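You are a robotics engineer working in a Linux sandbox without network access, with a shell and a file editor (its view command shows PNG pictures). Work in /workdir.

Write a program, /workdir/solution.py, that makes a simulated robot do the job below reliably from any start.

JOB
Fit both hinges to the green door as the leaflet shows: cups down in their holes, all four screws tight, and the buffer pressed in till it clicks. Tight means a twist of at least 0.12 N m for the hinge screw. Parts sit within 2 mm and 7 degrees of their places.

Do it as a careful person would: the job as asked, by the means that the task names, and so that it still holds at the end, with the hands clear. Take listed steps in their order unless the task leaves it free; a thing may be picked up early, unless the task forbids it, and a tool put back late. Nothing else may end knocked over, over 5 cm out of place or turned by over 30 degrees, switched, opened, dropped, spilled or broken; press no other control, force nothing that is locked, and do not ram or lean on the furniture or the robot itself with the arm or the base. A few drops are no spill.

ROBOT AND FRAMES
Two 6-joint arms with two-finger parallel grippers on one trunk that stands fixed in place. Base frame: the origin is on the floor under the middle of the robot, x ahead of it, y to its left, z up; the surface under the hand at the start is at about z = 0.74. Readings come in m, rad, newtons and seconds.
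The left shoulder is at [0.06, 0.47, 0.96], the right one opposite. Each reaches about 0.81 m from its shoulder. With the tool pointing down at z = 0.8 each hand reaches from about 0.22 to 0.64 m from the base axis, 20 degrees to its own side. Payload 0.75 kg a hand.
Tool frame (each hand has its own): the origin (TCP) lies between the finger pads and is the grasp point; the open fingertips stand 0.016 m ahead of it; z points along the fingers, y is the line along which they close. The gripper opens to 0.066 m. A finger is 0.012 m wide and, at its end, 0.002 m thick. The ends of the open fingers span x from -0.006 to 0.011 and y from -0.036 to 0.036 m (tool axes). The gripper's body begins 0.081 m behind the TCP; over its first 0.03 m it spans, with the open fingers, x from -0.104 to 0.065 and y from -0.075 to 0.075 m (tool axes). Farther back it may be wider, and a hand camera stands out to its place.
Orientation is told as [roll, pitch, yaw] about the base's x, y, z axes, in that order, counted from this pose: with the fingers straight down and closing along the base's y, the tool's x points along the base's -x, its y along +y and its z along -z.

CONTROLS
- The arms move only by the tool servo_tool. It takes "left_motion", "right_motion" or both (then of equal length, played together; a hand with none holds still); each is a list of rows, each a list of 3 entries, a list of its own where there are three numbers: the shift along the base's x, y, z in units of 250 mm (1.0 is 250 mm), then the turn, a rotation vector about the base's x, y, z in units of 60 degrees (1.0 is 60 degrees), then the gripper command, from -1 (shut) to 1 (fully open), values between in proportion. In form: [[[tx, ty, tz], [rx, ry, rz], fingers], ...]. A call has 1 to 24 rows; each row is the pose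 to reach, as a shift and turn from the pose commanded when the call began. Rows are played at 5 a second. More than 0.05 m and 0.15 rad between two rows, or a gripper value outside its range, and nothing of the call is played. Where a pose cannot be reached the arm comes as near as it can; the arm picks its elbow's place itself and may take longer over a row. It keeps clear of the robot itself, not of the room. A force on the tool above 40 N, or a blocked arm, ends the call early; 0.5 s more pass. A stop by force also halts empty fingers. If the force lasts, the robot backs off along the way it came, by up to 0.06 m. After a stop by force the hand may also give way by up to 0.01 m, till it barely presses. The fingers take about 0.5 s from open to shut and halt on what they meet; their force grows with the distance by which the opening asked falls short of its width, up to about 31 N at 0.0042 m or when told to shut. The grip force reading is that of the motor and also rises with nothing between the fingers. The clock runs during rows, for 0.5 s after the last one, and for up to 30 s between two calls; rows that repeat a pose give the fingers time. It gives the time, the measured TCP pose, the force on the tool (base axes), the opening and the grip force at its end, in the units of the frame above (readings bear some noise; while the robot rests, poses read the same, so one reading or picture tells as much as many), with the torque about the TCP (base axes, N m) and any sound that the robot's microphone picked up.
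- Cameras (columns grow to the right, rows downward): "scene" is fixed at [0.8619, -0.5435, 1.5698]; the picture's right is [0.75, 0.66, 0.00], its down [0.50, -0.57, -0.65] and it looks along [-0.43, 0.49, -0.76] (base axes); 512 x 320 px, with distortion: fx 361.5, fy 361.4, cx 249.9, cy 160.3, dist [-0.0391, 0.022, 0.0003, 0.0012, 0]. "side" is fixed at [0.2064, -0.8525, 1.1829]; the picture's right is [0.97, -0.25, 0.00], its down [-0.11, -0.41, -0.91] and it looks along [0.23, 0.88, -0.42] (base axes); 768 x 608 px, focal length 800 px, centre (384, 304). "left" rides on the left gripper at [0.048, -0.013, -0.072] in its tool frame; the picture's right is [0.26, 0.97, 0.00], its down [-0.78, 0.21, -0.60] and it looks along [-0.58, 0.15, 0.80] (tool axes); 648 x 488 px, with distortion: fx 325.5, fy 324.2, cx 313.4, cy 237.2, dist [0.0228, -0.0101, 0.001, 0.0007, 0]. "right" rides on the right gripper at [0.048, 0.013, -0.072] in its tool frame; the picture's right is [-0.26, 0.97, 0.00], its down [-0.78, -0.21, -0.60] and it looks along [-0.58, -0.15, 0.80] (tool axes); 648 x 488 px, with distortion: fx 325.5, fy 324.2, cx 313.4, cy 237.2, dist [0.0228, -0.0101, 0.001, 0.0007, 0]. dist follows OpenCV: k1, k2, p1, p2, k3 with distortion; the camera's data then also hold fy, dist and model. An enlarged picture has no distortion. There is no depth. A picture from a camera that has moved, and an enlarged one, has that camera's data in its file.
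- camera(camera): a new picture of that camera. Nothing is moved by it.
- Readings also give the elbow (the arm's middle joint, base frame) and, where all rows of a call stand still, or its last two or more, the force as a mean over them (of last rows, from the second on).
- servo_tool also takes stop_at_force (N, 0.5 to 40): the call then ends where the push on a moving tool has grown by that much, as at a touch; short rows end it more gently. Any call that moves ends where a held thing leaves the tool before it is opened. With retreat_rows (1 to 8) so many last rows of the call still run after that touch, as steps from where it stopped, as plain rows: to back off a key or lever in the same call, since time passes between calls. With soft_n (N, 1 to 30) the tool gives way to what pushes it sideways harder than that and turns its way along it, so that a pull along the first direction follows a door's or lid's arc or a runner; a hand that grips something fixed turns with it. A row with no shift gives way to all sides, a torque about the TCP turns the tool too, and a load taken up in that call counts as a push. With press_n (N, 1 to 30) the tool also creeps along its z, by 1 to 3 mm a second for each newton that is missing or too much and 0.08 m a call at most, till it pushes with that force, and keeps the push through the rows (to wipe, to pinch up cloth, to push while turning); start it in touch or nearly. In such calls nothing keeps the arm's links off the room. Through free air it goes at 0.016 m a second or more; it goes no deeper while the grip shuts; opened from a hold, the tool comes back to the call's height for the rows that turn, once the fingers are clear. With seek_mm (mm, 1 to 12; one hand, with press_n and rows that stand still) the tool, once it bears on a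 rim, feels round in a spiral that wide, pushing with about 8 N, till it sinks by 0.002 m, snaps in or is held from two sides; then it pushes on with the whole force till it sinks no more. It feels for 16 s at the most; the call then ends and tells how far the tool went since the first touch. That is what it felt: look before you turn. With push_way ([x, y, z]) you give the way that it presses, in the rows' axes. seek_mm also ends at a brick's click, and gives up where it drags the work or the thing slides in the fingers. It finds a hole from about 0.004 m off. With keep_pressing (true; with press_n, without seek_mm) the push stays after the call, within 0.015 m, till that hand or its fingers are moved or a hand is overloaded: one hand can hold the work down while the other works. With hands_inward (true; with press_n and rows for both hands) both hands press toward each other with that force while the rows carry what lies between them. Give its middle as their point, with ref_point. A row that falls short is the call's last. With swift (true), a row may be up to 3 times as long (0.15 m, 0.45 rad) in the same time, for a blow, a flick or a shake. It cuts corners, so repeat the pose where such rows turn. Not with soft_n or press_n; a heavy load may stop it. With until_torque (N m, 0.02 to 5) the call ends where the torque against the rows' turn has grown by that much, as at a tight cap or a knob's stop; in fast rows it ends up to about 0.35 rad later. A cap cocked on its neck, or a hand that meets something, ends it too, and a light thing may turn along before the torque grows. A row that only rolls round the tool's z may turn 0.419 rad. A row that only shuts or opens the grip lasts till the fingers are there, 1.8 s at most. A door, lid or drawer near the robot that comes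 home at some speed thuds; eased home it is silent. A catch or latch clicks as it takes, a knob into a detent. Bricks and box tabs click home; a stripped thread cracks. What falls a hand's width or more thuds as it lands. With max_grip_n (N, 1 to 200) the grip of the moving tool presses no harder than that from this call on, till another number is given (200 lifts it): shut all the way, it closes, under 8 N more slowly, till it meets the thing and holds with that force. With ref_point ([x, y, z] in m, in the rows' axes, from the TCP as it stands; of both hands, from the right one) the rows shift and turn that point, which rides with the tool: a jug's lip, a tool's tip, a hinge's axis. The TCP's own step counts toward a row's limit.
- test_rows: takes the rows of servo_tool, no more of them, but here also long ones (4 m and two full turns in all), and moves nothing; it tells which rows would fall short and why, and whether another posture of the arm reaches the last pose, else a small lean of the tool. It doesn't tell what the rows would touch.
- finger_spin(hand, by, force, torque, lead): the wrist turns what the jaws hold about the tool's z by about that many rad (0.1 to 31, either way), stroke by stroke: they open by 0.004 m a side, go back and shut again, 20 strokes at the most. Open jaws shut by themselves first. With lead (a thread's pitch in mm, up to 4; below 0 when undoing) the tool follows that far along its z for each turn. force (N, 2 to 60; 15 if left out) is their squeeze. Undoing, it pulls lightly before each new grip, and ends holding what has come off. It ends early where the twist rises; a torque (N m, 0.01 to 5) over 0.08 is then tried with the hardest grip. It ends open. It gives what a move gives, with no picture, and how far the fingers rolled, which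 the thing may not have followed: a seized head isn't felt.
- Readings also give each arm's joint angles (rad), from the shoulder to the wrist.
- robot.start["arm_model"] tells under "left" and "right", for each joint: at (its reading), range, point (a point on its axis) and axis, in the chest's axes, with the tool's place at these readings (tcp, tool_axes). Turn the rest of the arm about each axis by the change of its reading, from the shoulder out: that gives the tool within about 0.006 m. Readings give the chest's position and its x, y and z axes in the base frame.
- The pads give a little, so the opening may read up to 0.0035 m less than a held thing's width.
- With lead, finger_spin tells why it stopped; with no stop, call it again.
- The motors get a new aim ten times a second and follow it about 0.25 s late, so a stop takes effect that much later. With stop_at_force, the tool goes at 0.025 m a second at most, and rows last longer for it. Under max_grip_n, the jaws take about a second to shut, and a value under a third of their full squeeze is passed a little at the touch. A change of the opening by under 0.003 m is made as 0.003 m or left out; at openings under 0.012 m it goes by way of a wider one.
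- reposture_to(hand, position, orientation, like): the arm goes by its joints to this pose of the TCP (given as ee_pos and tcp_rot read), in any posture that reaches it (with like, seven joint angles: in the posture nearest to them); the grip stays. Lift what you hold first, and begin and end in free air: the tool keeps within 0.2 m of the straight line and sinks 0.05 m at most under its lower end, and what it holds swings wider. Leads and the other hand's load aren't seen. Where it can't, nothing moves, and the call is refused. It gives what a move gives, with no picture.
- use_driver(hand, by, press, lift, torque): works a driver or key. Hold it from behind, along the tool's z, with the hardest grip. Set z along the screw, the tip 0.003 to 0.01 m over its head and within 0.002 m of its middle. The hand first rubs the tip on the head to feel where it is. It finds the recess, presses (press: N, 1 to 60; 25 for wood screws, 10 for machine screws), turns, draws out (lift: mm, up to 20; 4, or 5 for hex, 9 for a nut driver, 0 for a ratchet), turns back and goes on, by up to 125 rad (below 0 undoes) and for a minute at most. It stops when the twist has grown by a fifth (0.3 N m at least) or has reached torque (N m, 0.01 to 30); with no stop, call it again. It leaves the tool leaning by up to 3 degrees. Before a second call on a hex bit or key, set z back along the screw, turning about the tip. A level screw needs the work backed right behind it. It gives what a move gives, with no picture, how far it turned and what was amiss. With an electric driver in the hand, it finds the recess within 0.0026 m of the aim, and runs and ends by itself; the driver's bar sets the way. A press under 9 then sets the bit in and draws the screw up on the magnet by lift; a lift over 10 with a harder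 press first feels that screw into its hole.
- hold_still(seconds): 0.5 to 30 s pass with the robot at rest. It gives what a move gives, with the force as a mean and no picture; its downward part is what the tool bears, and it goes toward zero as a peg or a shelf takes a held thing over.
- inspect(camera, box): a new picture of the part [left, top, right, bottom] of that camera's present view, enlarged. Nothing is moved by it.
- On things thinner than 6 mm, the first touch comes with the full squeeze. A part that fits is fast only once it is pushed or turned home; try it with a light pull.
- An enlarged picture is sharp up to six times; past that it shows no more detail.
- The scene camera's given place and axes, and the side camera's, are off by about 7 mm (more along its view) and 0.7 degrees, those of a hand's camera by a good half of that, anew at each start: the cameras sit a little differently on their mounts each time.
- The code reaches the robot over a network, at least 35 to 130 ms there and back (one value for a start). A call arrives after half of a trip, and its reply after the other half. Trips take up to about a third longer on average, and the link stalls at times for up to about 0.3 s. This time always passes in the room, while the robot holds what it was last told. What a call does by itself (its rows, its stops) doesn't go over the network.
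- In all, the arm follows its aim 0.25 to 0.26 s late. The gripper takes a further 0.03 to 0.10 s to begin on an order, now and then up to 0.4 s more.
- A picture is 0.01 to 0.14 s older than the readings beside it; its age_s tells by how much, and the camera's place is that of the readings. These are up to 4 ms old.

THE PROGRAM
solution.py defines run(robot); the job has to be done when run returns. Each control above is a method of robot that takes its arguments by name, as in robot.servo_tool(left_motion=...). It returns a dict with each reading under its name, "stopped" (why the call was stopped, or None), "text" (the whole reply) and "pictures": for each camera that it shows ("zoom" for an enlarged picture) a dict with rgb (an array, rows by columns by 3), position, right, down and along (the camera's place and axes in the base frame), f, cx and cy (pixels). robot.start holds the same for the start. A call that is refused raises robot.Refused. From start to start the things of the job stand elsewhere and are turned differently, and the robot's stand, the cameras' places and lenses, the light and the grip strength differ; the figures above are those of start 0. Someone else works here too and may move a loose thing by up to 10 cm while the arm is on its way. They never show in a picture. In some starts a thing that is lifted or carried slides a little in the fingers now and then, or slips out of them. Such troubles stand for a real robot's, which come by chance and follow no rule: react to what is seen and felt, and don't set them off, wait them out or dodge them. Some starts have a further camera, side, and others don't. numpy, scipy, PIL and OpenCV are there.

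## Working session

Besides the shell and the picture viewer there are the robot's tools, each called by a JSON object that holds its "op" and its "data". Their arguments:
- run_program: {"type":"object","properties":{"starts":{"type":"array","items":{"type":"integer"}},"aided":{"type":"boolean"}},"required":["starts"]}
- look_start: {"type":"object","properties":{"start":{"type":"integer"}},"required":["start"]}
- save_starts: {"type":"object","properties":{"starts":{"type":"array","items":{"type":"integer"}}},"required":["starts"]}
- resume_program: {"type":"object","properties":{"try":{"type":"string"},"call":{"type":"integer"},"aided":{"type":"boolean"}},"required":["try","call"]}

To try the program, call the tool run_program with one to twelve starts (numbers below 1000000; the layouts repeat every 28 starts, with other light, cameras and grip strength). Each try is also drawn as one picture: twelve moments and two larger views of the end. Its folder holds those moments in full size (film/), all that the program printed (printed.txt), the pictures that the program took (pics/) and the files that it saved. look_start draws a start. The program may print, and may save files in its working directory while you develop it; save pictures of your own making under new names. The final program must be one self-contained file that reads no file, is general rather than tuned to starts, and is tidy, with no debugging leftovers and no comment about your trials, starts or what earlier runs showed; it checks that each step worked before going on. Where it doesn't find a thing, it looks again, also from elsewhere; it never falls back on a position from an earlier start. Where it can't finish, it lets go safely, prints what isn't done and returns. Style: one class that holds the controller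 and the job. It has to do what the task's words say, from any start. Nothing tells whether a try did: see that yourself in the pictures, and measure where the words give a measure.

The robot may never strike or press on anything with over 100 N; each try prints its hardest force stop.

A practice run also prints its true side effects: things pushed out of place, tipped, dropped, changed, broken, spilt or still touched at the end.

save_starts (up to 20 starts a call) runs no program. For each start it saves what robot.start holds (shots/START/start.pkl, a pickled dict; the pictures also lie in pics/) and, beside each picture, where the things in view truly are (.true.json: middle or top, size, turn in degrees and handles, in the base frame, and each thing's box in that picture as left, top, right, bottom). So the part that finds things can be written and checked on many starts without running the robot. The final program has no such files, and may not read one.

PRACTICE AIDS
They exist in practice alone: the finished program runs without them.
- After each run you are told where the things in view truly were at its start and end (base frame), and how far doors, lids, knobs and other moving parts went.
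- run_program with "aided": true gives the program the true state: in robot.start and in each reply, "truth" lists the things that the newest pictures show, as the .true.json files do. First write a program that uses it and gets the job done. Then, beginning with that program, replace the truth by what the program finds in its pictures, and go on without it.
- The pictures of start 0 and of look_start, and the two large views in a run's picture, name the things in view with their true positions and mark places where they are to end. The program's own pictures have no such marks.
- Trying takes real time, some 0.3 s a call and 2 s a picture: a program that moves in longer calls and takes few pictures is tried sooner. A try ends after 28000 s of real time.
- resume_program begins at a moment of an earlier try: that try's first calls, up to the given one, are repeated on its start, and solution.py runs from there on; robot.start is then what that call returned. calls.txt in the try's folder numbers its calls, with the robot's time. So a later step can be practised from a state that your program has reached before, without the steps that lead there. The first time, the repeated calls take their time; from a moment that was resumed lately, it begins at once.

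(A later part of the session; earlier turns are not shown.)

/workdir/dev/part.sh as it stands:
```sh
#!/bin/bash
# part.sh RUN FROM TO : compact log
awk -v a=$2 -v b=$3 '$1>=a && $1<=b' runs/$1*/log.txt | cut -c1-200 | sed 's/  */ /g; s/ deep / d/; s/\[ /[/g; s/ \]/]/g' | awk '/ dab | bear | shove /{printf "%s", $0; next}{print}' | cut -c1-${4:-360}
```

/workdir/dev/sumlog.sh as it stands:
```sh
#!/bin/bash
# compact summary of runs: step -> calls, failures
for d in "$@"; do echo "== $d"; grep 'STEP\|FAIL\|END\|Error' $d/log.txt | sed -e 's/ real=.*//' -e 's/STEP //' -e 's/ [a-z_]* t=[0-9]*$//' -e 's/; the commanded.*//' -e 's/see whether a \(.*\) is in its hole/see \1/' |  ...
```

```bash
cd /workdir && dev/part.sh 057_start66 239 400 260
```

```text
239 door True 0.67 [464. 98.7] -0.62 hinge 1.6 [2.0, 0.0] pic 57
239 stands True 0.87 [0.6 -0.1] [-0.1 -0.5 -0.4] ([0.554, 0.19, 0.766], 0) pic 57
239 STEP set screw 1 stand t=582 real=554
239 grip screw right fine z [0.53 0. -0.85] x [-0.8 0. -0.5] q [0.2 0.4 2.4 2.1 0.6 0.4]
245 refine screw True 0.84 moved 2 axis 1 spin 0 pic 58
247 dab [-1.8 0.7 0.7] d0 248 dab [-0. 0.5 -1.7] d0 249 dab [1. -1.1 1.2] d0.002 250 dab [-0.1 -0.1 0.9] d0.002 251 shut w 9.6
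253 hold True 0.37 w 9.6 [-6.6 21.9 3.8] [-2.3 0.5 0.2] pic 59
257 hold True 0.40 w 9.5 [-6.7 45.5 6.2] [0.1 0.8 1.6] pic 60
261 hold True 0.49 w 9.5 [-6. 10. 2.5] [0. 0.6 1.5] pic 61
263 hold True 0.69 w 9.5 [-4.1 -3.1 0.5] [0.4 0.6 1.7] pic 62
264 FAIL the screw left the fingers | ('stopped in row 7 (right hand): the held thing left the tool; the commanded pose is now the measured one', 0.0656, 0.0)
265 STEP set screw 1 stand t=658 real=652
267 take_aim False
269 examine screw [374. 116. 761.] False 0.23
271 examine screw [355. 70. 761.] True 0.86
271 grip screw left fine z [0.67 0. -0.74] x [-0.7 0. -0.7] q [0.6 0.7 1.6 0.7 1. 1.2]
276 refine screw True 0.80 moved 2 axis 0 spin -0 pic 66
278 dab [-0.9 -1.4 -0.7] d0 279 dab [-0.2 1.3 2.3] d0 280 dab [1. -0.5 1.7] d0.002 281 shut w 9.6
283 hold True 0.67 w 9.5 [-1.6 -1.1 1.8] [-1. -0.2 1.2] pic 67
286 hold True 0.73 w 9.5 [-1.9 -2.6 2.2] [-1. -0.2 1.3] pic 68
288 door True 0.62 [463.8 95.8] -0.68 hinge -1.9 [-3.0, 0.0] pic 69
290 dab [1.2 -1.8 2.3] d0 291 dab [-2.7 -1.3 -0.7] d0 292 dab [1.9 -0.3 -0.1] d0.003 293 hold True 0.73 w 9.5 [-1.9 -3.3 2.2] [-1. -0.2 1.4] pic 70
293 door True 0.68 [463.3 95.9] -0.68 hinge -2.1 [-3.0, 0.0] pic 70
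293 tip [-14. -0.8 0.] ([0.54, -0.042, 0.767], 3)
294 dab [0.8 0. 0.7] d0 295 dab [-1.9 2.2 -2.1] d0 296 hold True 0.62 w 9.5 [-1.6 -3.4 2.] [-1. -0.2 1.4] pic 71
296 door True 0.70 [463.9 95.8] -0.68 hinge -2.5 [-3.0, 0.0] pic 71
296 tip [-2. 1.6 3.3] ([0.553, -0.039, 0.77], 4)
297 dab [1.3 -2.1 1.8] d0.0013 298 hold True 0.63 w 9.5 [-1.7 -3.8 2.] [-1.1 -0.2 1.3] pic 72
298 door True 0.73 [463.6 95.8] -0.68 hinge -2.4 [-3.0, 0.0] pic 72
298 tip [1.6 -2.3 2.1] ([0.556, -0.043, 0.769], 3)
299 dab [0.4 -1.7 2.9] d0.0013 300 hold True 0.64 w 9.5 [-1.6 -4.3 1.8] [-1. -0.2 1.4] pic 73
300 door True 0.67 [463.2 96.] -0.68 hinge -1.9 [-3.0, 0.0] pic 73
300 tip [0.7 -2.2 3.2] ([0.555, -0.042, 0.77], 3)
301 dab [-2.7 -0. -1.7] d0.0013 302 hold True 0.57 w 9.6 [-2.3 -17. 2.5] [-1.4 -0.2 1.] pic 74
302 door True 0.66 [461.7 94.8] -0.68 hinge 1.6 [1.0, 0.0] pic 74
302 tip [1.4 -1.2 -0.5] ([0.553, -0.041, 0.766], 0)
306 door True 0.64 [462.3 95.1] -0.77 hinge 1.7 [1.0, 0.0] pic 75
306 stands True 0.83 [0.6 0.6] [-0.2 0.1 -0.5] ([0.553, -0.041, 0.766], 0) pic 75
306 STEP set screw 4 stand t=734 real=774
306 grip screw right rough z [0.97 0. -0.23] x [-0.2 0. -1.] q [0.6 0.3 2.2 0. 0.7 2.4]
313 refine screw True 0.64 moved 2 axis 0 spin -0 pic 76
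315 dab [-1. -0. 0.2] d0 316 dab [1. -0.5 0.1] d0 317 dab [1.2 1.3 -1.5] d0.002 318 dab [0.6 -0.2 -1.5] d0.002 319 shut w 9.5
321 hold True 0.54 w 9.5 [1.3 0.6 -1.8] [0.6 0.6 -1.] ROUGH pic 77
324 hold True 0.64 w 9.5 [2. 0.2 -1.8] [0.6 1. -0.6] ROUGH pic 78
326 dab [-3.2 1.4 -1.4] d0 327 dab [1.7 -0.5 -0.4] d0.003 331 refine screw True 0.60 moved 1 axis 2 spin -1 pic 79
331 set down
331 grip screw left fine z [0.53 0. -0.85] x [-0.8 0. -0.5] q [0.8 0.8 1.5 1.2 0.6 1.4]
337 refine screw True 0.77 moved 2 axis 1 spin 0 pic 80
339 dab [2.1 -1.7 0.7] d0 340 dab [-2.9 1.2 -1.8] d0 341 dab [2.8 -1.3 2.9] d0.002 342 dab [-0.9 -1.3 2.9] d0.002 343 dab [0. 0.3 2.8] d0.002 344 shut w 9.5
346 hold True 0.71 w 9.5 [-4.7 -1.4 2.] [-1.8 0.3 2.3] pic 81
349 hold True 0.78 w 9.5 [-4.9 -0.9 2.7] [-1.8 0.2 2.4] pic 82
350 door True 0.67 [464.2 93.6] -0.57 hinge 1.2 [1.0, 0.0] pic 83
352 dab [-1.4 0.2 1.1] d0 353 dab [1.1 -1.4 -0.1] d0 354 dab [3.5 -1. 0.7] d0.003 355 hold True 0.75 w 9.5 [-5. -0.7 3.3] [-1.9 0. 2.3] pic 84
355 door True 0.63 [463.5 94.] -0.57 hinge 2.5 [1.0, 0.0] pic 84
355 tip [-12.5 -2.1 -0.] ([0.542, 0.234, 0.767], 1)
356 dab [-1.1 -0.1 0.4] d0 357 dab [-0.8 0.9 -2.2] d0 358 hold True 0.74 w 9.5 [-5.2 -0.7 3.8] [-1.9 -0. 2.4] pic 85
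358 door True 0.65 [463.5 94.8] -0.57 hinge 2.0 [1.0, 0.0] pic 85
358 tip [-0.2 -0.6 3.1] ([0.554, 0.236, 0.77], 1)
359 dab [2.2 0.9 1.8] d0.0013 360 hold True 0.74 w 9.5 [-5.4 -0.6 4.2] [-1.8 -0.1 2.4] pic 86
360 door True 0.59 [463.5 94.2] -0.57 hinge 2.1 [1.0, 0.0] pic 86
360 tip [1.8 0.6 2.] ([0.556, 0.237, 0.769], 0)
361 dab [-1.4 -0.6 -0.1] d0.0013 362 hold True 0.65 w 9.5 [-5.7 -1. 4.9] [-1.8 -0.1 2.5] pic 87
362 door True 0.60 [461.8 93.5] -0.57 hinge -0.2 [-2.0, 0.0] pic 87
362 tip [0.5 -0.2 -0.6] ([0.553, 0.236, 0.766], 0)
366 door True 0.60 [462.4 93.] -0.36 hinge -1.0 [-2.0, 0.0] pic 88
366 stands True 0.76 [-1.5 -0.9] [-0. 0.2 -0.1] ([0.553, 0.236, 0.766], 0) pic 88
366 STEP set screw 2 stand t=866 real=954
366 grip screw right fine z [0.6 0. -0.8] x [-0.8 0. -0.6] q [0.1 0.7 1.7 0.5 1.3 0.5]
372 refine screw True 0.81 moved 2 axis 1 spin 0 pic 89
374 dab [0.3 0.1 1.1] d0 375 dab [0.1 -1.3 -1.4] d0 376 dab [0.3 1.1 0.8] d0.002 377 shut w 9.6
379 hold True 0.50 w 9.5 [-1.4 -0.4 0.7] [-0.1 0.5 0.5] pic 90
380 FAIL the screw left the fingers | ('stopped in row 15 (right hand): the held thing left the tool; the commanded pose is now the measured one', 0.066, 0.0)
381 STEP set screw 2 stand t=904 real=991
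383 take_aim False
385 examine screw [415. -308. 743.] False 0.00
387 examine screw [340. -360. 743.] True 0.89
387 FAIL no grip brings the screw to its place | 
388 STEP set screw 2 stand t=916 real=1008
390 examine screw [340. -360. 743.] True 1.00
390 FAIL no grip brings the screw to its place | 
391 STEP set screw 2 stand t=924 real=1018
393 examine screw [340. -360. 743.] True 1.00
393 grip screw right rough z [0.75 0. 0.67] x [0.7 0. -0.7] q [-0.3 0.5 2.3 1. 1. 0.4]
396 refine screw True 0.89 moved 3 axis 1 spin -0 pic 96
398 dab [0.2 0.4 0.1] d0 399 dab [-0.7 -0.2 0.8] d0.002 400 shut w 3.4
```

```bash
cd /workdir && dev/part.sh 057_start66 400 600 230; cat runs/057_start66/calls.txt | sed -n '376,384p;570,582p' | cut -c1-250
```

```text
400 shut w 3.4
402 grip screw right rough z [0.75 0. 0.67] x [0.7 0. -0.7] q [0.9 0.6 2.1 -0.8 1.1 -0.5]
406 refine screw True 0.85 moved 6 axis 1 spin 8 pic 97
408 dab [-0.3 -0. 0.] d0 409 dab [0.3 -0.1 2.2] d0.002 410 shut w 3.2
412 grip screw right rough z [0.75 0. 0.67] x [0.7 0. -0.7] q [0.2 0.8 1.5 0.2 1.6 0.2]
415 refine screw True 0.82 moved 0 axis 1 spin -0 pic 98
417 dab [0.9 -2.6 0.9] d0 418 dab [0.7 -1.3 -0.8] d0 419 dab [0.4 0.5 1.5] d0.002 420 shut w 3.3
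422 grip screw right rough z [0.75 0. 0.67] x [0.7 0. -0.7] q [-0.3 0.4 2.7 1.7 0.8 0.1]
425 refine screw True 0.91 moved 3 axis 1 spin 16 pic 99
427 dab [-0.2 1.2 0.6] d0 428 dab [-1.3 -0.2 0.1] d0 429 dab [0.3 -1. 2.1] d0.002 430 shut w 3.4
432 grip screw right rough z [0.75 0. 0.67] x [0.7 0. -0.7] q [0.9 0.6 2.1 -0.7 1.2 -0.4]
436 refine screw True 0.83 moved 4 axis 1 spin 0 pic 100
438 dab [-0.1 -0.2 -0.7] d0 439 dab [0.4 1.1 2.2] d0.002 440 shut w 2.9
442 grip screw right rough z [0.75 0. 0.67] x [0.7 0. -0.7] q [0.2 0.8 1.5 0.2 1.6 0.2]
446 refine screw True 0.85 moved 5 axis 1 spin -8 pic 101
448 dab [0.1 -0.2 -0.5] d0 449 dab [-0. -0.2 1.1] d0.002 450 shut w 0.0
452 grip screw right rough z [0.75 0. 0.67] x [0.7 0. -0.7] q [-0.3 0.4 2.6 1.7 0.8 0.1]
455 refine screw False 0.19 moved 0 axis 0 spin 0 pic 102
459 examine screw [338. -360. 743.] True 0.99
459 grip screw right rough z [0.75 0. 0.67] x [0.7 0. -0.7] q [-0.1 0.6 2. 0.6 1.3 0.4]
462 refine screw True 0.89 moved 1 axis 1 spin 0 pic 104
464 dab [-0.6 -0.1 0.1] d0 465 dab [0. -0.5 0.9] d0.002 466 shut w 3.4
468 grip screw right rough z [0.75 0. 0.67] x [0.7 0. -0.7] q [0.9 0.6 2. -0.7 1.2 -0.4]
471 refine screw True 0.92 moved 6 axis 1 spin 8 pic 105
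473 dab [-0.7 0.3 -0.3] d0 474 dab [1.2 -0.6 0.5] d0.002 475 dab [-0.2 0.5 0.] d0.002 476 shut w 0.0
478 grip screw right rough z [0.75 0. 0.67] x [0.7 0. -0.7] q [0. 0.7 1.8 0.5 1.4 0.4]
481 refine screw False 0.00 moved 0 axis 0 spin 0 pic 106
485 examine screw [318. -352. 743.] True 0.92
485 grip screw right fine z [0.6 0. -0.8] x [-0.8 0. -0.6] q [-0.1 0.5 2.1 0.5 1.1 -2.6]
489 refine screw False 0.30 moved 0 axis 0 spin 0 pic 108
493 examine screw [329. -372. 743.] True 1.00
493 grip screw right rough z [0.75 0. 0.67] x [0.7 0. -0.7] q [-0.1 0.7 1.8 0.5 1.4 0.4]
497 refine screw True 0.89 moved 2 axis 1 spin 0 pic 110
499 dab [0.7 -1.2 -0.2] d0 500 dab [-0.5 1.8 -0.1] d0 501 dab [0.3 0.2 1.6] d0.002 502 shut w 3.1
504 FAIL the screw does not come into a grip that serves | 
505 STEP set screw 2 stand t=1215 real=1310
505 grip screw right rough z [0.75 0. 0.67] x [0.7 0. -0.7] q [0.9 0.5 2.2 -0.8 1.1 -0.4]
509 refine screw False 0.00 moved 0 axis 0 spin 0 pic 111
513 examine screw [329. -373. 743.] False 0.00
515 examine screw [335. -465. 743.] True 0.87
515 grip screw right rough z [0.75 0. 0.67] x [0.7 0. -0.7] q [-0.3 0.7 1.8 0.4 1.4 0.3]
519 refine screw True 0.82 moved 4 axis 1 spin -73 pic 115
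521 dab [0.5 0.6 -0.1] d0 522 dab [0.3 -0. -0.7] d0 523 dab [-0.1 -0.5 -2.1] d0.002 524 shut w 0.0
526 grip screw right rough z [0.75 0. 0.67] x [0.7 0. -0.7] q [0.2 0.8 1.6 -0.2 1.6 -0.2]
528 refine screw False 0.14 moved 0 axis 0 spin -0 pic 116
532 examine screw [339. -465. 743.] True 0.90
532 grip screw right rough z [0.75 0. 0.67] x [0.7 0. -0.7] q [0.4 0.7 1.8 -0.3 1.4 -0.3]
535 refine screw True 0.88 moved 1 axis 1 spin 0 pic 118
537 dab [-0.3 0. 0.1] d0 538 dab [0.1 0. 1.3] d0.002 539 shut w 3.4
541 grip screw right rough z [0.75 0. 0.67] x [0.7 0. -0.7] q [-0.6 0.5 2.4 0.9 1. 0.4]
544 refine screw True 0.82 moved 4 axis 1 spin 52 pic 119
546 dab [0.6 -0.5 -0.] d0 547 dab [0.2 0.7 0.3] d0 548 dab [-2.1 1.4 -2.4] d0.002 549 dab [-0.4 -0.5 -1.6] d0.002 550 shut w 0.0
552 grip screw right rough z [0.75 0. 0.67] x [0.7 0. -0.7] q [0.1 0.8 1.6 -0. 1.6 -0.]
555 refine screw False 0.00 moved 0 axis 0 spin -0 pic 120
559 examine screw [327. -451. 743.] True 0.92
559 grip screw right fine z [0.6 0. -0.8] x [-0.8 0. -0.6] q [-0.3 0.4 2.1 0.5 1.1 -2.7]
563 refine screw False 0.35 moved 0 axis 0 spin 0 pic 122
568 examine screw [328. -431. 743.] True 1.00
568 grip screw right rough z [0.75 0. 0.67] x [0.7 0. -0.7] q [0.2 0.8 1.6 -0. 1.6 -0.]
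571 refine screw True 0.81 moved 1 axis 1 spin -0 pic 124
573 dab [0.3 0.3 -0.4] d0 574 dab [0.1 1.8 0.3] d0.002 575 dab [-0.6 -0.6 0.4] d0.002 576 FAIL the right arm was stopped: stopped in row 1 (right hand): the force on the tool passed its limit at 40 N (the readings are from after t
577 STEP set screw 2 park t=1394 real=1492
577 STEP set screw 2 park t=1394 real=1492
579 take_aim False
376 894.4 s servo_tool
377 896.0 s servo_tool
378 897.2 s servo_tool
379 897.4 s inspect
380 902.5 s servo_tool
381 903.9 s servo_tool
382 906.4 s servo_tool
383 907.2 s reposture_to
384 909.0 s servo_tool
570 1383.1 s servo_tool
571 1383.3 s inspect
572 1384.8 s servo_tool
573 1386.8 s servo_tool
574 1389.1 s servo_tool
575 1391.3 s servo_tool
576 1392.3 s servo_tool
577 1393.7 s servo_tool
578 1398.6 s servo_tool
579 1399.4 s reposture_to
580 1401.2 s servo_tool
```

```bash
cd /workdir && cat src/b_shapes.py
```

```text
# ------------------------------------------------------------------------------------ shapes

def lathe(*profile, at=(0, 0), sides=24):
    """Corners of a body turned about z from (radius, height) pairs."""
    return MM * np.array([[at[0] + r * np.cos(a), at[1] + r * np.sin(a), z]
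                          for r, z in profile for a in circle(sides)])


def cuboid(xs, ys, zs, rounding=0.0):
    corners = np.array([[x, y, z] for x in xs for y in ys for z in zs], float)
    bulge = np.vstack([np.eye(3), (1 - np.eye(3)) * 0.707]) - 1
    points = corners[:, None] + np.sign(corners - corners.mean(0))[:, None] * rounding * bulge
    return MM * np.unique(points.reshape(-1, 3), axis=0)


def pinches(frames, leans, width, opening, depth, flips=(1, -1), cost=0.0, fine=True, slant=0.0):
    """Grips across each frame's y, the fingers leaning from its -z toward its x.

    With flip 1 the camera rides on the side of the frame's z, with -1 on the other.  Only fine
    grips serve to put a thing in its final place; the camera has to see that place past the thing.
    """
    point = np.array([PAD, 0, depth * MM])
    return [Record(tool=frame @ ry(-lean * DEG) @ DOWN @ rz(np.pi * (flip * (lean or 1) > 0)) @ shift(-point),
                   point=point, span=width * MM, opening=opening * MM, cost=cost + slant * (lean - leans[0]) ** 2,
                   fine=fine and (flip > 0 or abs(lean) < 50 or norm(frame[:3, 3]) < 0.02))
            for frame in frames for lean in leans for flip in flips]


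def any_way(middle, rest, width, opening, depth):
    """Rough grips from all sides on a small thing that lies on its side; slanted ones cost more."""
    return [grip for angle in circle(16) for grip in
            pinches([shift(0, 0, middle * MM) @ inv(rest) @ rz(angle)], (0, 20, 40, 55), width, opening, depth,
                    cost=0.8 + 1.2 * np.sin(2 * angle) ** 2 + 0.5 * np.sin(angle) ** 2, fine=False)]


def touches():
    """Tool poses that rest the lowest edge of the shut fingertips on the origin."""
    result = []
    for lean in both_ways(8, 16, 24, 32, 40) + [0, 48]:
        point = np.array([PAD + 0.005 * np.sign(lean), 0, 0.016])
        result += [Record(tool=rz(azimuth) @ DOWN @ ry(-lean * DEG) @ shift(-point), point=point, cost=abs(lean) / 60)
                   for azimuth in circle(16)]
    return result


def shape(name, look, parts, marks=(), spacing=1.5 * MM, middle=None, flat=False, **more):
    """A rigid thing made of convex parts, with outlines (marks) drawn on its faces.

    Its edges are kept as points with their direction and the normals of the two faces there.
    """
    rows, planes = [], []

    def add(a, b, first, second, outward, sharp):
        count = max(1, round(norm(b - a) / spacing))
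        along = (b - a) / norm(b - a)
        outward = outward - along * (outward @ along)
        rows.extend(np.r_[a + (b - a) * (i + 0.5) / count, along, first, second, outward / norm(outward), sharp]
                    for i in range(count))

    for part in parts:
        hull = ConvexHull(part)
        planes.append(np.unique(hull.equations.round(6), axis=0))
        for i, (corners, neighbours) in enumerate(zip(hull.simplices, hull.neighbors)):
            for k, j in enumerate(neighbours):
                first, second = hull.equations[[i, j], :3]
                a, b = part[np.delete(corners, k)]
                if j > i and first @ second < 0.9999:
                    add(a, b, first, second, a - part.mean(0), look != "brass" and first @ second < 0.5)
    for outline, normal in marks:
        for a, b in zip(outline, np.roll(outline, -1, 0)):
            add(a, b, normal, normal, outline.mean(0) - a, True)
    rows, corners = np.array(rows), np.vstack(parts)
    far = ((rows[:, :3] - rows[:, :3].mean(0)) ** 2).sum(1)
    hull = [rows[0, :3]]
    for _ in range(40):
        hull.append(rows[norm(rows[:, None, :3] - hull, axis=2).min(1).argmax(), :3])
    return Record(name=name, look=look, flat=flat, spacing=spacing, parts=parts, marks=list(marks), planes=planes, corners=corners, hull=np.array(hull),
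                  points=rows[:, :3], along=rows[:, 3:6], first=rows[:, 6:9], second=rows[:, 9:12],
                  outward=rows[:, 12:15], sharp=rows[:, 15] > 0, weights=0.5 + 0.5 * far / far.mean(),
                  middle=np.array(middle) * MM if middle else (corners.min(0) + corners.max(0)) / 2,
                  size=norm(np.ptp(corners, axis=0)),
                  boxes=[(shift((p.min(0) + p.max(0)) / 2), np.ptp(p, axis=0) / 2) for p in parts], **more)


def resting(kind, attitude, x, y, level):
    """Pose of a thing turned as given, its middle over x, y and its lowest point on a level."""
    middle = carry(attitude, kind.middle)
    return shift(x - middle[0], y - middle[1], level - carry(attitude, kind.corners)[:, 2].min()) @ attitude


def attitudes(*angles):
    """Attitudes from a tilt and a roll about the thing's own z, in degrees."""
    return [ry(lean * DEG) @ rz(roll * DEG) for lean, roll in angles]


def both_ways(*leans):
    return [sense * lean for lean in leans for sense in (1, -1)]


BOARD = 0.018                                             # thickness of the door and the flat blocks
CUPS = [shift(0.107, y, 0) for y in (-0.1148, 0.1148)]    # in the door's frame: x to its hinge edge
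EYES = [np.array([-0.0095, y, 0]) for y in (-0.024, 0.024)]   # screw holes in the hinge's frame
CUP_DEPTH, CUP_RADIUS = 0.0115, 0.0177
PILOTS = [cup @ shift(eye) for cup in CUPS for eye in EYES]
BUFFER_HOLE = shift(-0.105, 0, 0)
PUSHES = [cup[:3, 3] - 0.008 * UP for cup in CUPS] + [      # where a fingertip can push the door through its middle
    np.array([x, y, -0.011]) for x, y in ((-0.146, 0), (0, -0.2145), (0, 0.2145))]
PATCHES = [cuboid((-36, -5), (-171, -96), (0, 0))] + [     # the door's label and its large holes
    lathe((24, 0)) + cup[:3, 3] for cup in CUPS]
RECESS = np.array([0, 0, 0.015])                          # where the bit's tip bears in a screw
TIGHT, HOME = -0.0115, -0.0095                            # depth of the tips of a tight screw and the pressed buffer
BUFFER_TOP = np.array([0, 0, 0.02])
MOUTH = np.array([0, 0, 0.064])                           # of the driver's hole, in the tool block's frame

DOOR = shape(
    "door", "green", [cuboid((-130, 130), (-198.5, 198.5), (-18, 0))],
    [(lathe((17.7, 0), sides=48) + cup[:3, 3], UP) for cup in CUPS]
    + [(lathe((2.6, 0), sides=12) + carry(cup, eye), UP) for cup in CUPS for eye in EYES]
    + [(lathe((4, 0), sides=16) + BUFFER_HOLE[:3, 3], UP)], spacing=2.5 * MM, flat=True, wells=[cup[:3, 3] for cup in CUPS])

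HINGE = shape(
    "hinge", "any",
    [cuboid((11, 25.7), (-8.5, 8.5), (16.1, 74), 2.2),
     carry(shift(0.006, 0, 0) @ ry(20 * DEG), cuboid((-3.5, 3.5), (-6.8, 6.8), (0, 24))),
     lathe((15.6, -11.5), (17.1, -10), (17.1, 0), sides=32), lathe((20.2, 0), (20.2, 1.5), sides=32),
     cuboid((-18.1, -0.8), (17, 32.8), (0, 1.5)), cuboid((-18.1, -0.8), (-32.8, -17), (0, 1.5)),
     cuboid((-18.1, -13.8), (-17, 17), (0, 1.5))],
    [(lathe((3.5, 1.5), sides=16) + eye, UP) for eye in EYES] + [(lathe((14.3, 1.5), sides=32), UP)]
    + [(carry(shift(0.011, 0, z) @ ry(90 * DEG), lathe((3.4, 0), sides=16)), np.array([-1.0, 0, 0])) for z in (0.0378, 0.058)],
    rests=attitudes((0, 0), (90, 0), (90, 47), (90, -47), (114, 180)), places={0: 1.5, 1: 0},
    leanings=attitudes(*((13, roll) for roll in range(0, 360, 60)), (60, 0), (75, 0), (70, 47), (70, -47), (109, 90), (109, -90)),
    spins=both_ways(0, 12), round=False, mass=0.08, lift=0.035, back=0.05, wobble=0.07, reach=1.3, least=0.38,
    grips=pinches([shift(0.0184, 0, 0.058)], range(-85, 86, 10), 17, 44, 7)
    + pinches([shift(0.0184, 0, 0.058)], [*range(-145, -34, 10), *range(35, 106, 10)], 17, 44, 12, cost=0.3)
    + pinches([shift(0.0184, 0, 0.062) @ rz(90 * DEG)], range(-85, 86, 10), 17, 44, 7, cost=0.4)
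    + pinches([shift(0.0184, 0, 0.058) @ rz(roll * DEG) for roll in (43, -43)], range(35, 116, 10), 19, 44, 11, fine=False)
    + pinches([shift(0, 0, -0.005) @ rx(90 * DEG) @ ry(90 * DEG)], range(80, 281, 20), 13, 32, 23, cost=1.2, fine=False)
    + pinches([shift(0, 0, -0.007) @ rz(roll * DEG) for roll in (0, 43, -43)], both_ways(115, 135, 155), 34, 52, 10, cost=1.5, fine=False)
    + pinches([shift(0.0184, 0, 0.036) @ rz(roll * DEG) for roll in (0, 43, -43)], (55, 75, 90), 19, 36, 11, cost=0.7, fine=False))

SCREW = shape(
    "screw", "brass", [lathe((5.5, 13), (5.5, 15.8), (4.3, 17)), lathe((2.2, 0), (2.9, 0.9), (2.9, 13))],
    spacing=0.7 * MM, rests=[ry(76.7 * DEG), ry(np.pi)], places={0: 0}, spins=range(0, 360, 15), round=True, mass=0,
    leanings=[np.eye(4)], mouth=0.0007, sink=0.0013, wobble=0.2, reach=0.6, least=0.45, lift=0.025, back=0.035,
    grips=pinches([shift(0, 0, 0.0145)], range(32, 53, 5), 10, 24, 13, (-1,), slant=0.011)
    + pinches([shift(0, 0, 0.0145) @ rx(skew * DEG) for skew in both_ways(14)], range(32, 53, 5), 10, 24, 13, (-1,), 0.8, slant=0.011)
    + any_way(9, ry(76.7 * DEG), 12.5, 27, 13.5) + pinches([shift(0, 0, 0.005)], (125, 140), 4.5, 24, 13, fine=False))

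BUFFER = shape(
    "buffer", "white", [lathe((8, 9.5), (8, 16.5), (5.8, 20)), lathe((3, 0), (4, 2), (4, 9.5))],
    spacing=0.9 * MM, rests=[ry(90 * DEG), ry(np.pi)], places={0: 0}, spins=range(0, 360, 15), round=True, mass=0,
    leanings=[np.eye(4)], mouth=-0.0018, sink=0.004, wobble=0.2, reach=0.6, least=0.45, lift=0.025, back=0.035,
    grips=pinches([shift(0, 0, 0.014)], range(35, 71, 5), 14, 28, 12, (-1,), slant=0.002)
    + any_way(11, ry(90 * DEG), 15, 30, 12) + pinches([shift(0, 0, 0.014)], (125, 140), 14, 28, 12, fine=False))

DRIVER = shape(
    "driver", "any",
    [cuboid((-21, 21), (-21, 21), (112.3, 220.4), 5.5), lathe((7.5, 86), (15, 100), (15, 112.3)),
     cuboid((-31.3, 21), (-3.7, 3.7), (98, 106)), lathe((0.8, 0), (3.1, 6), (3.1, 86), sides=12)],
    [(MM * np.array([[-13.5, y, 125.4], [13.5, y, 125.4], [13.5, y, 190.5], [-13.5, y, 190.5]]),
      np.array([0, y / 21, 0])) for y in (-21, 21)],
    spacing=2 * MM, middle=(0, 0, 150), rests=[ry(90 * DEG), rx(90 * DEG), rx(-90 * DEG)], places={0: 0}, spins=both_ways(0, 5, 12, 24), round=False, mass=0.37,
    leanings=[], wobble=0.09, reach=2, least=0.42, lift=0.03, back=0.05,
    grips=[grip for spin, cost in ((0, 0), (90, 0.5)) for flip in (1, -1) for lean in (55, 65, 75, 85, 95, 110, 125) for grip in
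           pinches([shift(0, 0, 0.15) @ rz(spin * DEG)], both_ways(lean), 42, 66, 6, (flip,), cost + max(85 - lean, 0) / 25)])

HANDLE = lathe(*((17, z) for z in range(114, 220, 20)), sides=8)          # points within the driver's handle
BIT = shape("bit", "any", DRIVER.parts, spacing=0.8 * MM, flat=True)      # for close views of the driver's front
FLANGE = shape("flange", "any", HINGE.parts, HINGE.marks, 0.8 * MM, flat=True)
EDGE = shape("edge", "green", DOOR.parts, spacing=MM, flat=True)
RIM = Record(planes=[ConvexHull(carry(shift(-0.005, 0, 0), lathe((36, -2), (36, 4)))).equations])
BLOCK_ALONE = shape("block", "any", [cuboid((-35, 35), (-137, 53), (-6, 64))], [(lathe((5, 64)), UP)], spacing=2 * MM)
TOOL_BLOCK = shape("tool block", "tan", BLOCK_ALONE.parts + [lathe((16, 64), (16, 190), at=(0, -84), sides=8)], spacing=1)
HINGE_BLOCK = shape("hinge block", "tan", [cuboid((-100, 100), (-55, 55), (0, 18))], spacing=4 * MM, flat=True, wells=[(-0.05, 0, 0), (0.05, 0, 0)])
SCREW_BLOCK = shape("screw block", "tan", [cuboid((-70, 70), (-45, 45), (0, 18))], spacing=4 * MM, flat=True, wells=[])
LEAFLET = shape("leaflet", "white", [carry(ry(-61 * DEG), cuboid((0, 305), (-204, 204), (-4, 0))),
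                                     cuboid((0, 170), (-204, 204), (0, 3))], spacing=6 * MM)
LEAFLET.boxes[0] = ry(-61 * DEG) @ shift(0.152, 0, -0.03), np.array([0.155, 0.205, 0.032])
TRIES, STEPS = 7, 90                                      # failures allowed in each step of the job; steps in all
DRAW = 0.09                                               # lift that frees the driver from its block and the hinges
REGRIP = 2.5                                              # cost of laying a thing down and taking it again
SURVEY = ((0.5, 0.0, -45, 15, 0), (0.62, 0.15, -30, 20, 1.5), (0.68, 0.38, -10, 20, -1.5), (0.45, 0.5, 20, 5, 0),
          (0.42, 0.22, -45, 5, 2.3))                      # for the left arm: x, y, azimuth, tilt, wrist roll
CLOSER = ((0.08, 0.1, 50, 0), (0.05, 0, 45, 2.4), (-0.06, 0.08, 30, -2.4))     # on the door: x, y, tilt, wrist roll
SPOTS = [(x, y) for x in (-0.09, -0.04, 0.02) for y in (-0.16, -0.11, -0.06, 0, 0.05, 0.11, 0.16)
         if norm([x + 0.105, y]) > 0.04 and (x < -0.05 or y > -0.08)]     # on the door, clear of holes and label


def search(*radii):
    """Sideways offsets at which to feel for a hole: its middle a few times, then rings round it."""
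    return [0 * UP] * 4 + [carry(rz(angle), [far, 0, 0]) for i, far in enumerate(radii) for angle in circle(6 + 4 * i)]


def overreach(door):
    """By how much a cup, or the wrist of a hand that puts a hinge into it, lies beyond the nearer arm's easy reach."""
    return max(norm(abs(carry(door @ cup, point)[:2]) - SHOULDER[:2]) - reach
               for cup in CUPS for point, reach in ((0 * UP, 0.685), ([-0.18, 0, 0], 0.551)))


def unseen(height):
    """Stands in for all that has not been seen yet, up to a height over the table."""
    return new(shape("unseen", "any", [cuboid((350, 1300), (-900, 900), (0, height / MM))], spacing=1), shift(0, 0, TABLE))


def new(kind, pose):
    """A thing; seat is its place in the door's frame once it is fitted."""
    return Record(kind=kind, pose=pose, seat=None, pushed=False, fast=False, lost=False, misses=0, tried=[], score=0)


def shaded(kind):
    """A kind as it is to be seen from the side, where the buffer is no brighter than its background."""
    return Record(**{**vars(kind), "look": "any"}) if kind is BUFFER else kind


def canonical(kind, pose):
    """A round thing's pose, rolled so that its x points down as far as it can."""
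    return pose @ rz(np.arctan2(-pose[2, 1], -pose[2, 0])) if kind.round else pose


def at_rest(kind, pose):
    """The pose turned exactly to the usual way of resting that it is close to, or None."""
    pose = canonical(kind, pose)
    middle = carry(pose, kind.middle)
    for rest in kind.rests:
        tilt = np.cross(pose[:3, :3] @ rest[2, :3], UP)
        if norm(tilt) < kind.wobble and pose[2, :3] @ rest[2, :3] > 0:
            return shift(middle) @ turn(tilt) @ shift(-middle) @ pose
    return None


def rolled(pose, degrees=range(0, 360, 15)):
    return np.array([pose @ rz(angle * DEG) for angle in degrees])


def stances(thing):
    """Poses in which a thing may be gripped: one that stands turns into the closing fingers."""
    pose = canonical(thing.kind, thing.pose)
    spins = np.array(thing.kind.spins if abs(pose[2, 2]) > 0.95 else [0])
    return rolled(pose, spins), (not thing.kind.round) * abs(spins) / 15


def runs(kind, tools, lift):
    """For each tool pose at a thing: that pose, the pose drawn back, and the pose lifted."""
    return np.stack([shift(0, 0, 0.004) @ tools, shift(0, 0, 0.004) @ tools @ shift(0, 0, -kind.back),
                     shift(0, 0, lift) @ tools], -3)
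```

```bash
cd /workdir && dev/sumlog.sh runs/057_start62 | cut -c1-1500 | tail -40; cat dev/ins.sh; dev/ins.sh runs/057_start62 | cut -c1-1200
```

```text
== runs/057_start62
 0 find the parts and the tools| 71 fit hinge 1|125 fit hinge 2|176 set screw 3|232 set screw 1|393 FAIL the screw does not find its hole | |394 set screw 1|517 FAIL the screw left the fingers | ('stopped in row 7 (right hand): the held thing left the tool|518 set screw 1|708 FAIL the screw does not find its hole | |709 set screw 1|747 FAIL the screw does not find its hole | |748 set screw 1|935 FAIL the screw does not find its hole | |936 set screw 1|936 set screw 1|END ['set screw 1', 'set screw 4', 'set screw 2', 'tighten screw 1', 'tighten screw 2', 'tighten screw 3', 'tighten screw 4', 'set the buffer', 'press the buffer in'] 938|
#!/bin/bash
# compact view of the insertions
for d in "$@"; do echo "== $d"; awk '/STEP/{sub(/ real.*/,"");sub(/STEP /,"");printf "\n%s:",$0;next} /FAIL/{sub(/\|.*/,"");printf " <%s>",$0;next} / tip /{gsub(/[\[\](),]/," ");printf " | %s %s %s(%s,%s)",$3,$4,$5,substr($8,4),$9;next} /press_on/{printf " on"} /shove/{printf " sh"} /ROUGH/{if(!r)printf " R";r=1;next} / hold /{r=0} /stands/{printf " stands=%s",$3} /grip .* fine/{printf " g%s%s",substr($4,1,1),$8} /Trace|Error/{print}' $d/log.txt; echo; done
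== runs/057_start62

  0 find the parts and the tools g t=0:
 71 fit hinge 1 fit_hinge t=234: gl0. gr0.57 on
125 fit hinge 2 fit_hinge t=351: R gl0.82 on
176 set screw 3 stand t=455: R gl0.6 | -16.9 -1.7 -0.(66,0) | 1.8 2.4 4.9(71,0) | 0.1 -0.6 -0.5(66,0) stands=True
232 set screw 1 stand t=578: gr0.73 | -15. 2.1 0.(67,1) | -1.1 -1.4 3.4(7,3) | -0.3 3.9 -1.(67,6) sh | -0.4 2.8 -1.1(67,6) sh | -3. 3.8 -0.6(67,5) sh | -0.9 0.7 1.(69,6) | -3.9 0.9 0.7(69,1) | -5. 0.4 0.8(69,1) | -4.6 0.6 0.9(69,1) | -4.4 2.1 0.8(69,0) on | -3.6 2.4 0.8(69,0) | -3.4 1.6 1.(68,0) on | -2.3 2.6 0.7(69,0) sh | -2.4 0.1 0.9(69,1) | -4.9 1.3 1.(69,1) on | -3.6 2.1 0.9(69,1) | -1.2 -0.8 5.7(73,1) | -4.5 2.2 1.1(69,1) on | -3.7 3.7 -1.(67,2) sh | -2.4 2.7 -0.9(67,2) sh | -2. 2.9 -1.(67,2) | -4.5 2. 1.1(69,1) on | -3.9 3.5 -1.(67,3) sh | -3. 3.5 -1.2(67,3) sh | -3.3 3.2 -0.6(67,4) | -3.4 1.3 1.(69,9) | -3.6 1.4 1.1(69,8) | -0.9 -1.8 4.6(72,7) | -1.6 5.7 -1.1(67,7) sh | -2.1 4.8 -0.6(67,7) sh | -2.7 3.7 0.4(68,11) sh | -1.8 0.3 0.8(69,11) | -0.3 -1.5 4.8(73,3) | -4.2 5.1 0.4(69,3) sh | 0. -2.3 0.3(69,3) sh | 1. -2.6 0.4(69,3) sh | 0.8 -2.8 0.5(69,3) | -4.8 3.4 0.5(69,5) sh | -0.8 -1.1 0.6(69,5) sh | -0.6 -0.5 0.6(69,5) sh | -1.3 -0.1 0.9(69,4) | -4.4 1.9 0.9(69,6) on | -3.8 2.3 0.8(69,6) | -4.7 2.9 0.8(69,11) on | -4. 2.8 0.7(69,12) sh | -0.8 -0.3 1.3(69,11) | -8.3 3.1 -0.(69,4) sh | -1.6 -2.2 0.3(69,4) sh | 0.6 -1. 0.1(69,3) sh | 0.1 -1.9 0.3(69,3) | -4.1 0.4 0.3(69,5) sh 
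394 set screw 1 stand t=851: R gr0.6 | -16. 2.2 -0.(67,5) | -0.6 -0.9 3.9(71,2) | -3.2 2.3 -0.6(67,4) sh | -0.5 1.6 1.5(69,4) | -1.7 1.2 1.(68,6) | -3.6 1.1 1.3(68,6) on | -3. 1.3 1.1(68,6) | -3.3 1.6 0.9(68,6) on | -3. 1.9 0.8(68,7) | -3.2 1.6 1.1(68,7) on | -2.5 2.7 -0.7(67,7) sh | -3.4 2.5 -0.4(67,7) sh | -2.2 2.1 -0.6(67,7) | -3.4 2.3 -0.1(67,4) sh | -3.4 2.1 -0.1(67,4) sh | -3.1 1.8 -0.1(67,4) sh | -3.1 1.9 -0.2(67,3) | -0.4 -0.7 4.7(72,4) | -5.2 2.4 0.(67,0) sh | -0.7 -0.8 1.3(68,0) | -5. 3.1 -0.2(67,1) sh | -0.5 -0.6 1.8(69,1) | -3.7 1.2 -0.4(67,1) sh | -1.6 0.5 1.4(69,1) | -3.1 -0.6 1.5(69,1) | -1.3 1.5 1.4(69,1) | -4.7 2.2 -0.2(67,1) sh | -0.3 -0.4 1.5(69,2) | -3.3 4.2 1.6(68,1) | -5. 2.7 -0.1(67,1) sh | -0.4 -0.3 1.4(69,1) | -6.3 3.3 1.5(68,1) | -6.7 1.1 1.5(68,0) | -5.5 1.6 -0.2(66,0) sh | -1.8 -1.8 1.5(68,0) | -4.6 -0.3 1.4(69,0) | -4.5 -0.3 1.5(69,1) | -2.7 -0.6 1.7(69,0) <517 FAIL the screw left the fingers >
518 set screw 1 stand t=1064: gr0.53 | -11.7 1.2 -0.(68,0) | -2.5 -0.1 4.4(73,0) | -4. 0.8 -0.3(68,1) sh | -2.1 1.5 -0.2(68,1) sh | -1.9 -0.5 -0.1(69,1) sh | -0.7 1.8 -0.1(69,2) | -4.4 1.9 -0.(68,0) sh | -0.6 -0.2 0.1(69,1) sh | -0.7 0.8 -0.3(69,1) sh | -1.3 -0.2 0.7(69,1) | -3. 2.6 -0.1(68,0) sh | -0.9 0.4 -0.2(68,0) sh | -2.5 -0.4 0.(69,0) sh | -0.9 -0.2 0.1(69,1) | -3.2 1.9 1.3(7,0) | -3.9 1.5 -0.1(69,1) sh | -1.2 -1.1 -0.(69,1) sh | -2.3 -2.1 0.1(69,2) sh | -1.5 0.1 -0.1(69,2) | -4.6 2.2 -0.2(68,0) sh | -1.1 -0.8 -0.2(69,1) sh | -1.6 -0. -0.1(69,1) sh | -1.7 0.5 0.4(69,1) | -6.5 2.2 -0.1(69,1) sh | 0.1 0.9 -0.3(69,1) sh | -1.6 -0.4 0.1(69,1) sh | -1.4 1. -0.(69,2) | -5. -0.5 -0.1(69,1) sh | -1.3 0.1 -0.3(69,1) sh | -2.4 -0.2 -0.2(69,1) sh | -1.5 0.6 -0.2(69,2) | -4.1 -1.3 -0.1(69,1) sh | -1.5 1.9 -0.3(69,1) sh | -1. 0.5 0.3(69,1) sh | -1.4 0. -0.1(69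,1) | -3.1 0.4 -0.1(69,1) sh | -2.1 0.7 -0.3(69,1) sh | -1.9 -2. 0.(69,1) sh | -1. -0.6 0.(69,2) | -1.6 1.1 -0.(69,1) sh | -1.4 -0.7 0.(69,1) sh | -1.1 -1.7 -0.(69,1) sh | -1.7 -1.8 -0.1(69,1) | -3.2 3.2 -1.2(67,0) sh | -0.4 0.3 -0.1(69,0) sh | -1.2 0.3 0.(69,1) sh | -1.5 -0.5 0.3(69,1) | -3.1 3.1 -0.6(68,1) sh | -1.7 -0.4 0.(69,1) 
709 set screw 1 stand t=1356: gr0.73 | -17.8 -0.7 -0.(67,1) | -3. 0.5 4.2(7,1) | -2.6 1.6 2.2(68,1) | -1.8 1.6 1.9(68,1) | -14.8 2.8 2.8(67,1) <747 FAIL the screw does not find its hole >
748 set screw 1 stand t=1430: gr0.6 | -13.8 3.4 0.(69,1) | -0.7 -1.3 4.2(73,0) | -5.5 4.3 -0.3(69,0) sh | -2.4 -1.5 -0.1(69,0) sh | -0.3 -0.3 -0.4(69,0) sh | -0.4 -0.4 -0.2(69,0) | -5.1 2.3 -0.1(69,1) sh | -2.1 -0.1 -0.3(69,0) sh | -1. 0.8 -0.1(69,0) sh | -0.3 -0.7 -0.1(69,1) | -4.5 2.2 -0.3(69,1) sh | -1.5 -0.6 -0.3(69,1) sh | -1.6 -0.5 -0.2(69,1) sh | -2.3 0.2 -0.2(69,1) | -3.7 2.5 -0.4(69,0) sh | -3.3 -0. 0.2(69,1) sh | -1.9 -1.6 -0.2(69,1) sh | -1.5 -1. -0.3(69,2) | -3.1 2. -0.2(69,1) sh | -2.8 0.7 -0.1(69,1) sh | -1.6 1.6 -0.3(69,1) sh | -2.1 1.6 -0.4(69,1) | -4.5 2.7 -0.5(69,1) sh | -2.3 -0. -0.(69,1) sh | -1.7 0.8 -0.3(69,2) sh | -1.3 0.7 -0.2(69,2) | -5. 3.2 -0.1(69,1) sh | -2.3 -0.9 -0.1(69,1) sh | -1.5 0.3 0.3(69,1) sh | -2.1 1.5 -0.5(69,2) | -7.2 2. -0.3(69,1) sh | -3. -1.1 -0.1(69,1) sh | -1.2 -0.7 -0.3(69,2) sh | -2.2 -0.5 -0.(69,2) | -5.3 1.8 -0.1(69,1) sh | -1.5 -0.7 -0.3(69,1) sh | -1.1 -1. -0.3(69,1) sh | -2.3 -0.6 -0.2(69,1) | -5.2 2.2 -0.1(69,0) sh | -1.8 -0.7 -0.2(69,0) sh | -0.8 0.7 -0.3(69,1) sh | 2.2 -0.3 0.5(69,2) | -2.8 2.6 -0.4(69,1) sh | -2.1 -1.1 -0.5(69,1) sh | 0. -1. -0.6(69,0) sh | -0.1 -1. 0.1(69,0) | -2.4 4.5 -0.4(69,1) sh | -1. -1.4 -0.3(69,1) sh |
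936 set screw 1 park t=1710:
936 set screw 1 park t=1710:
```

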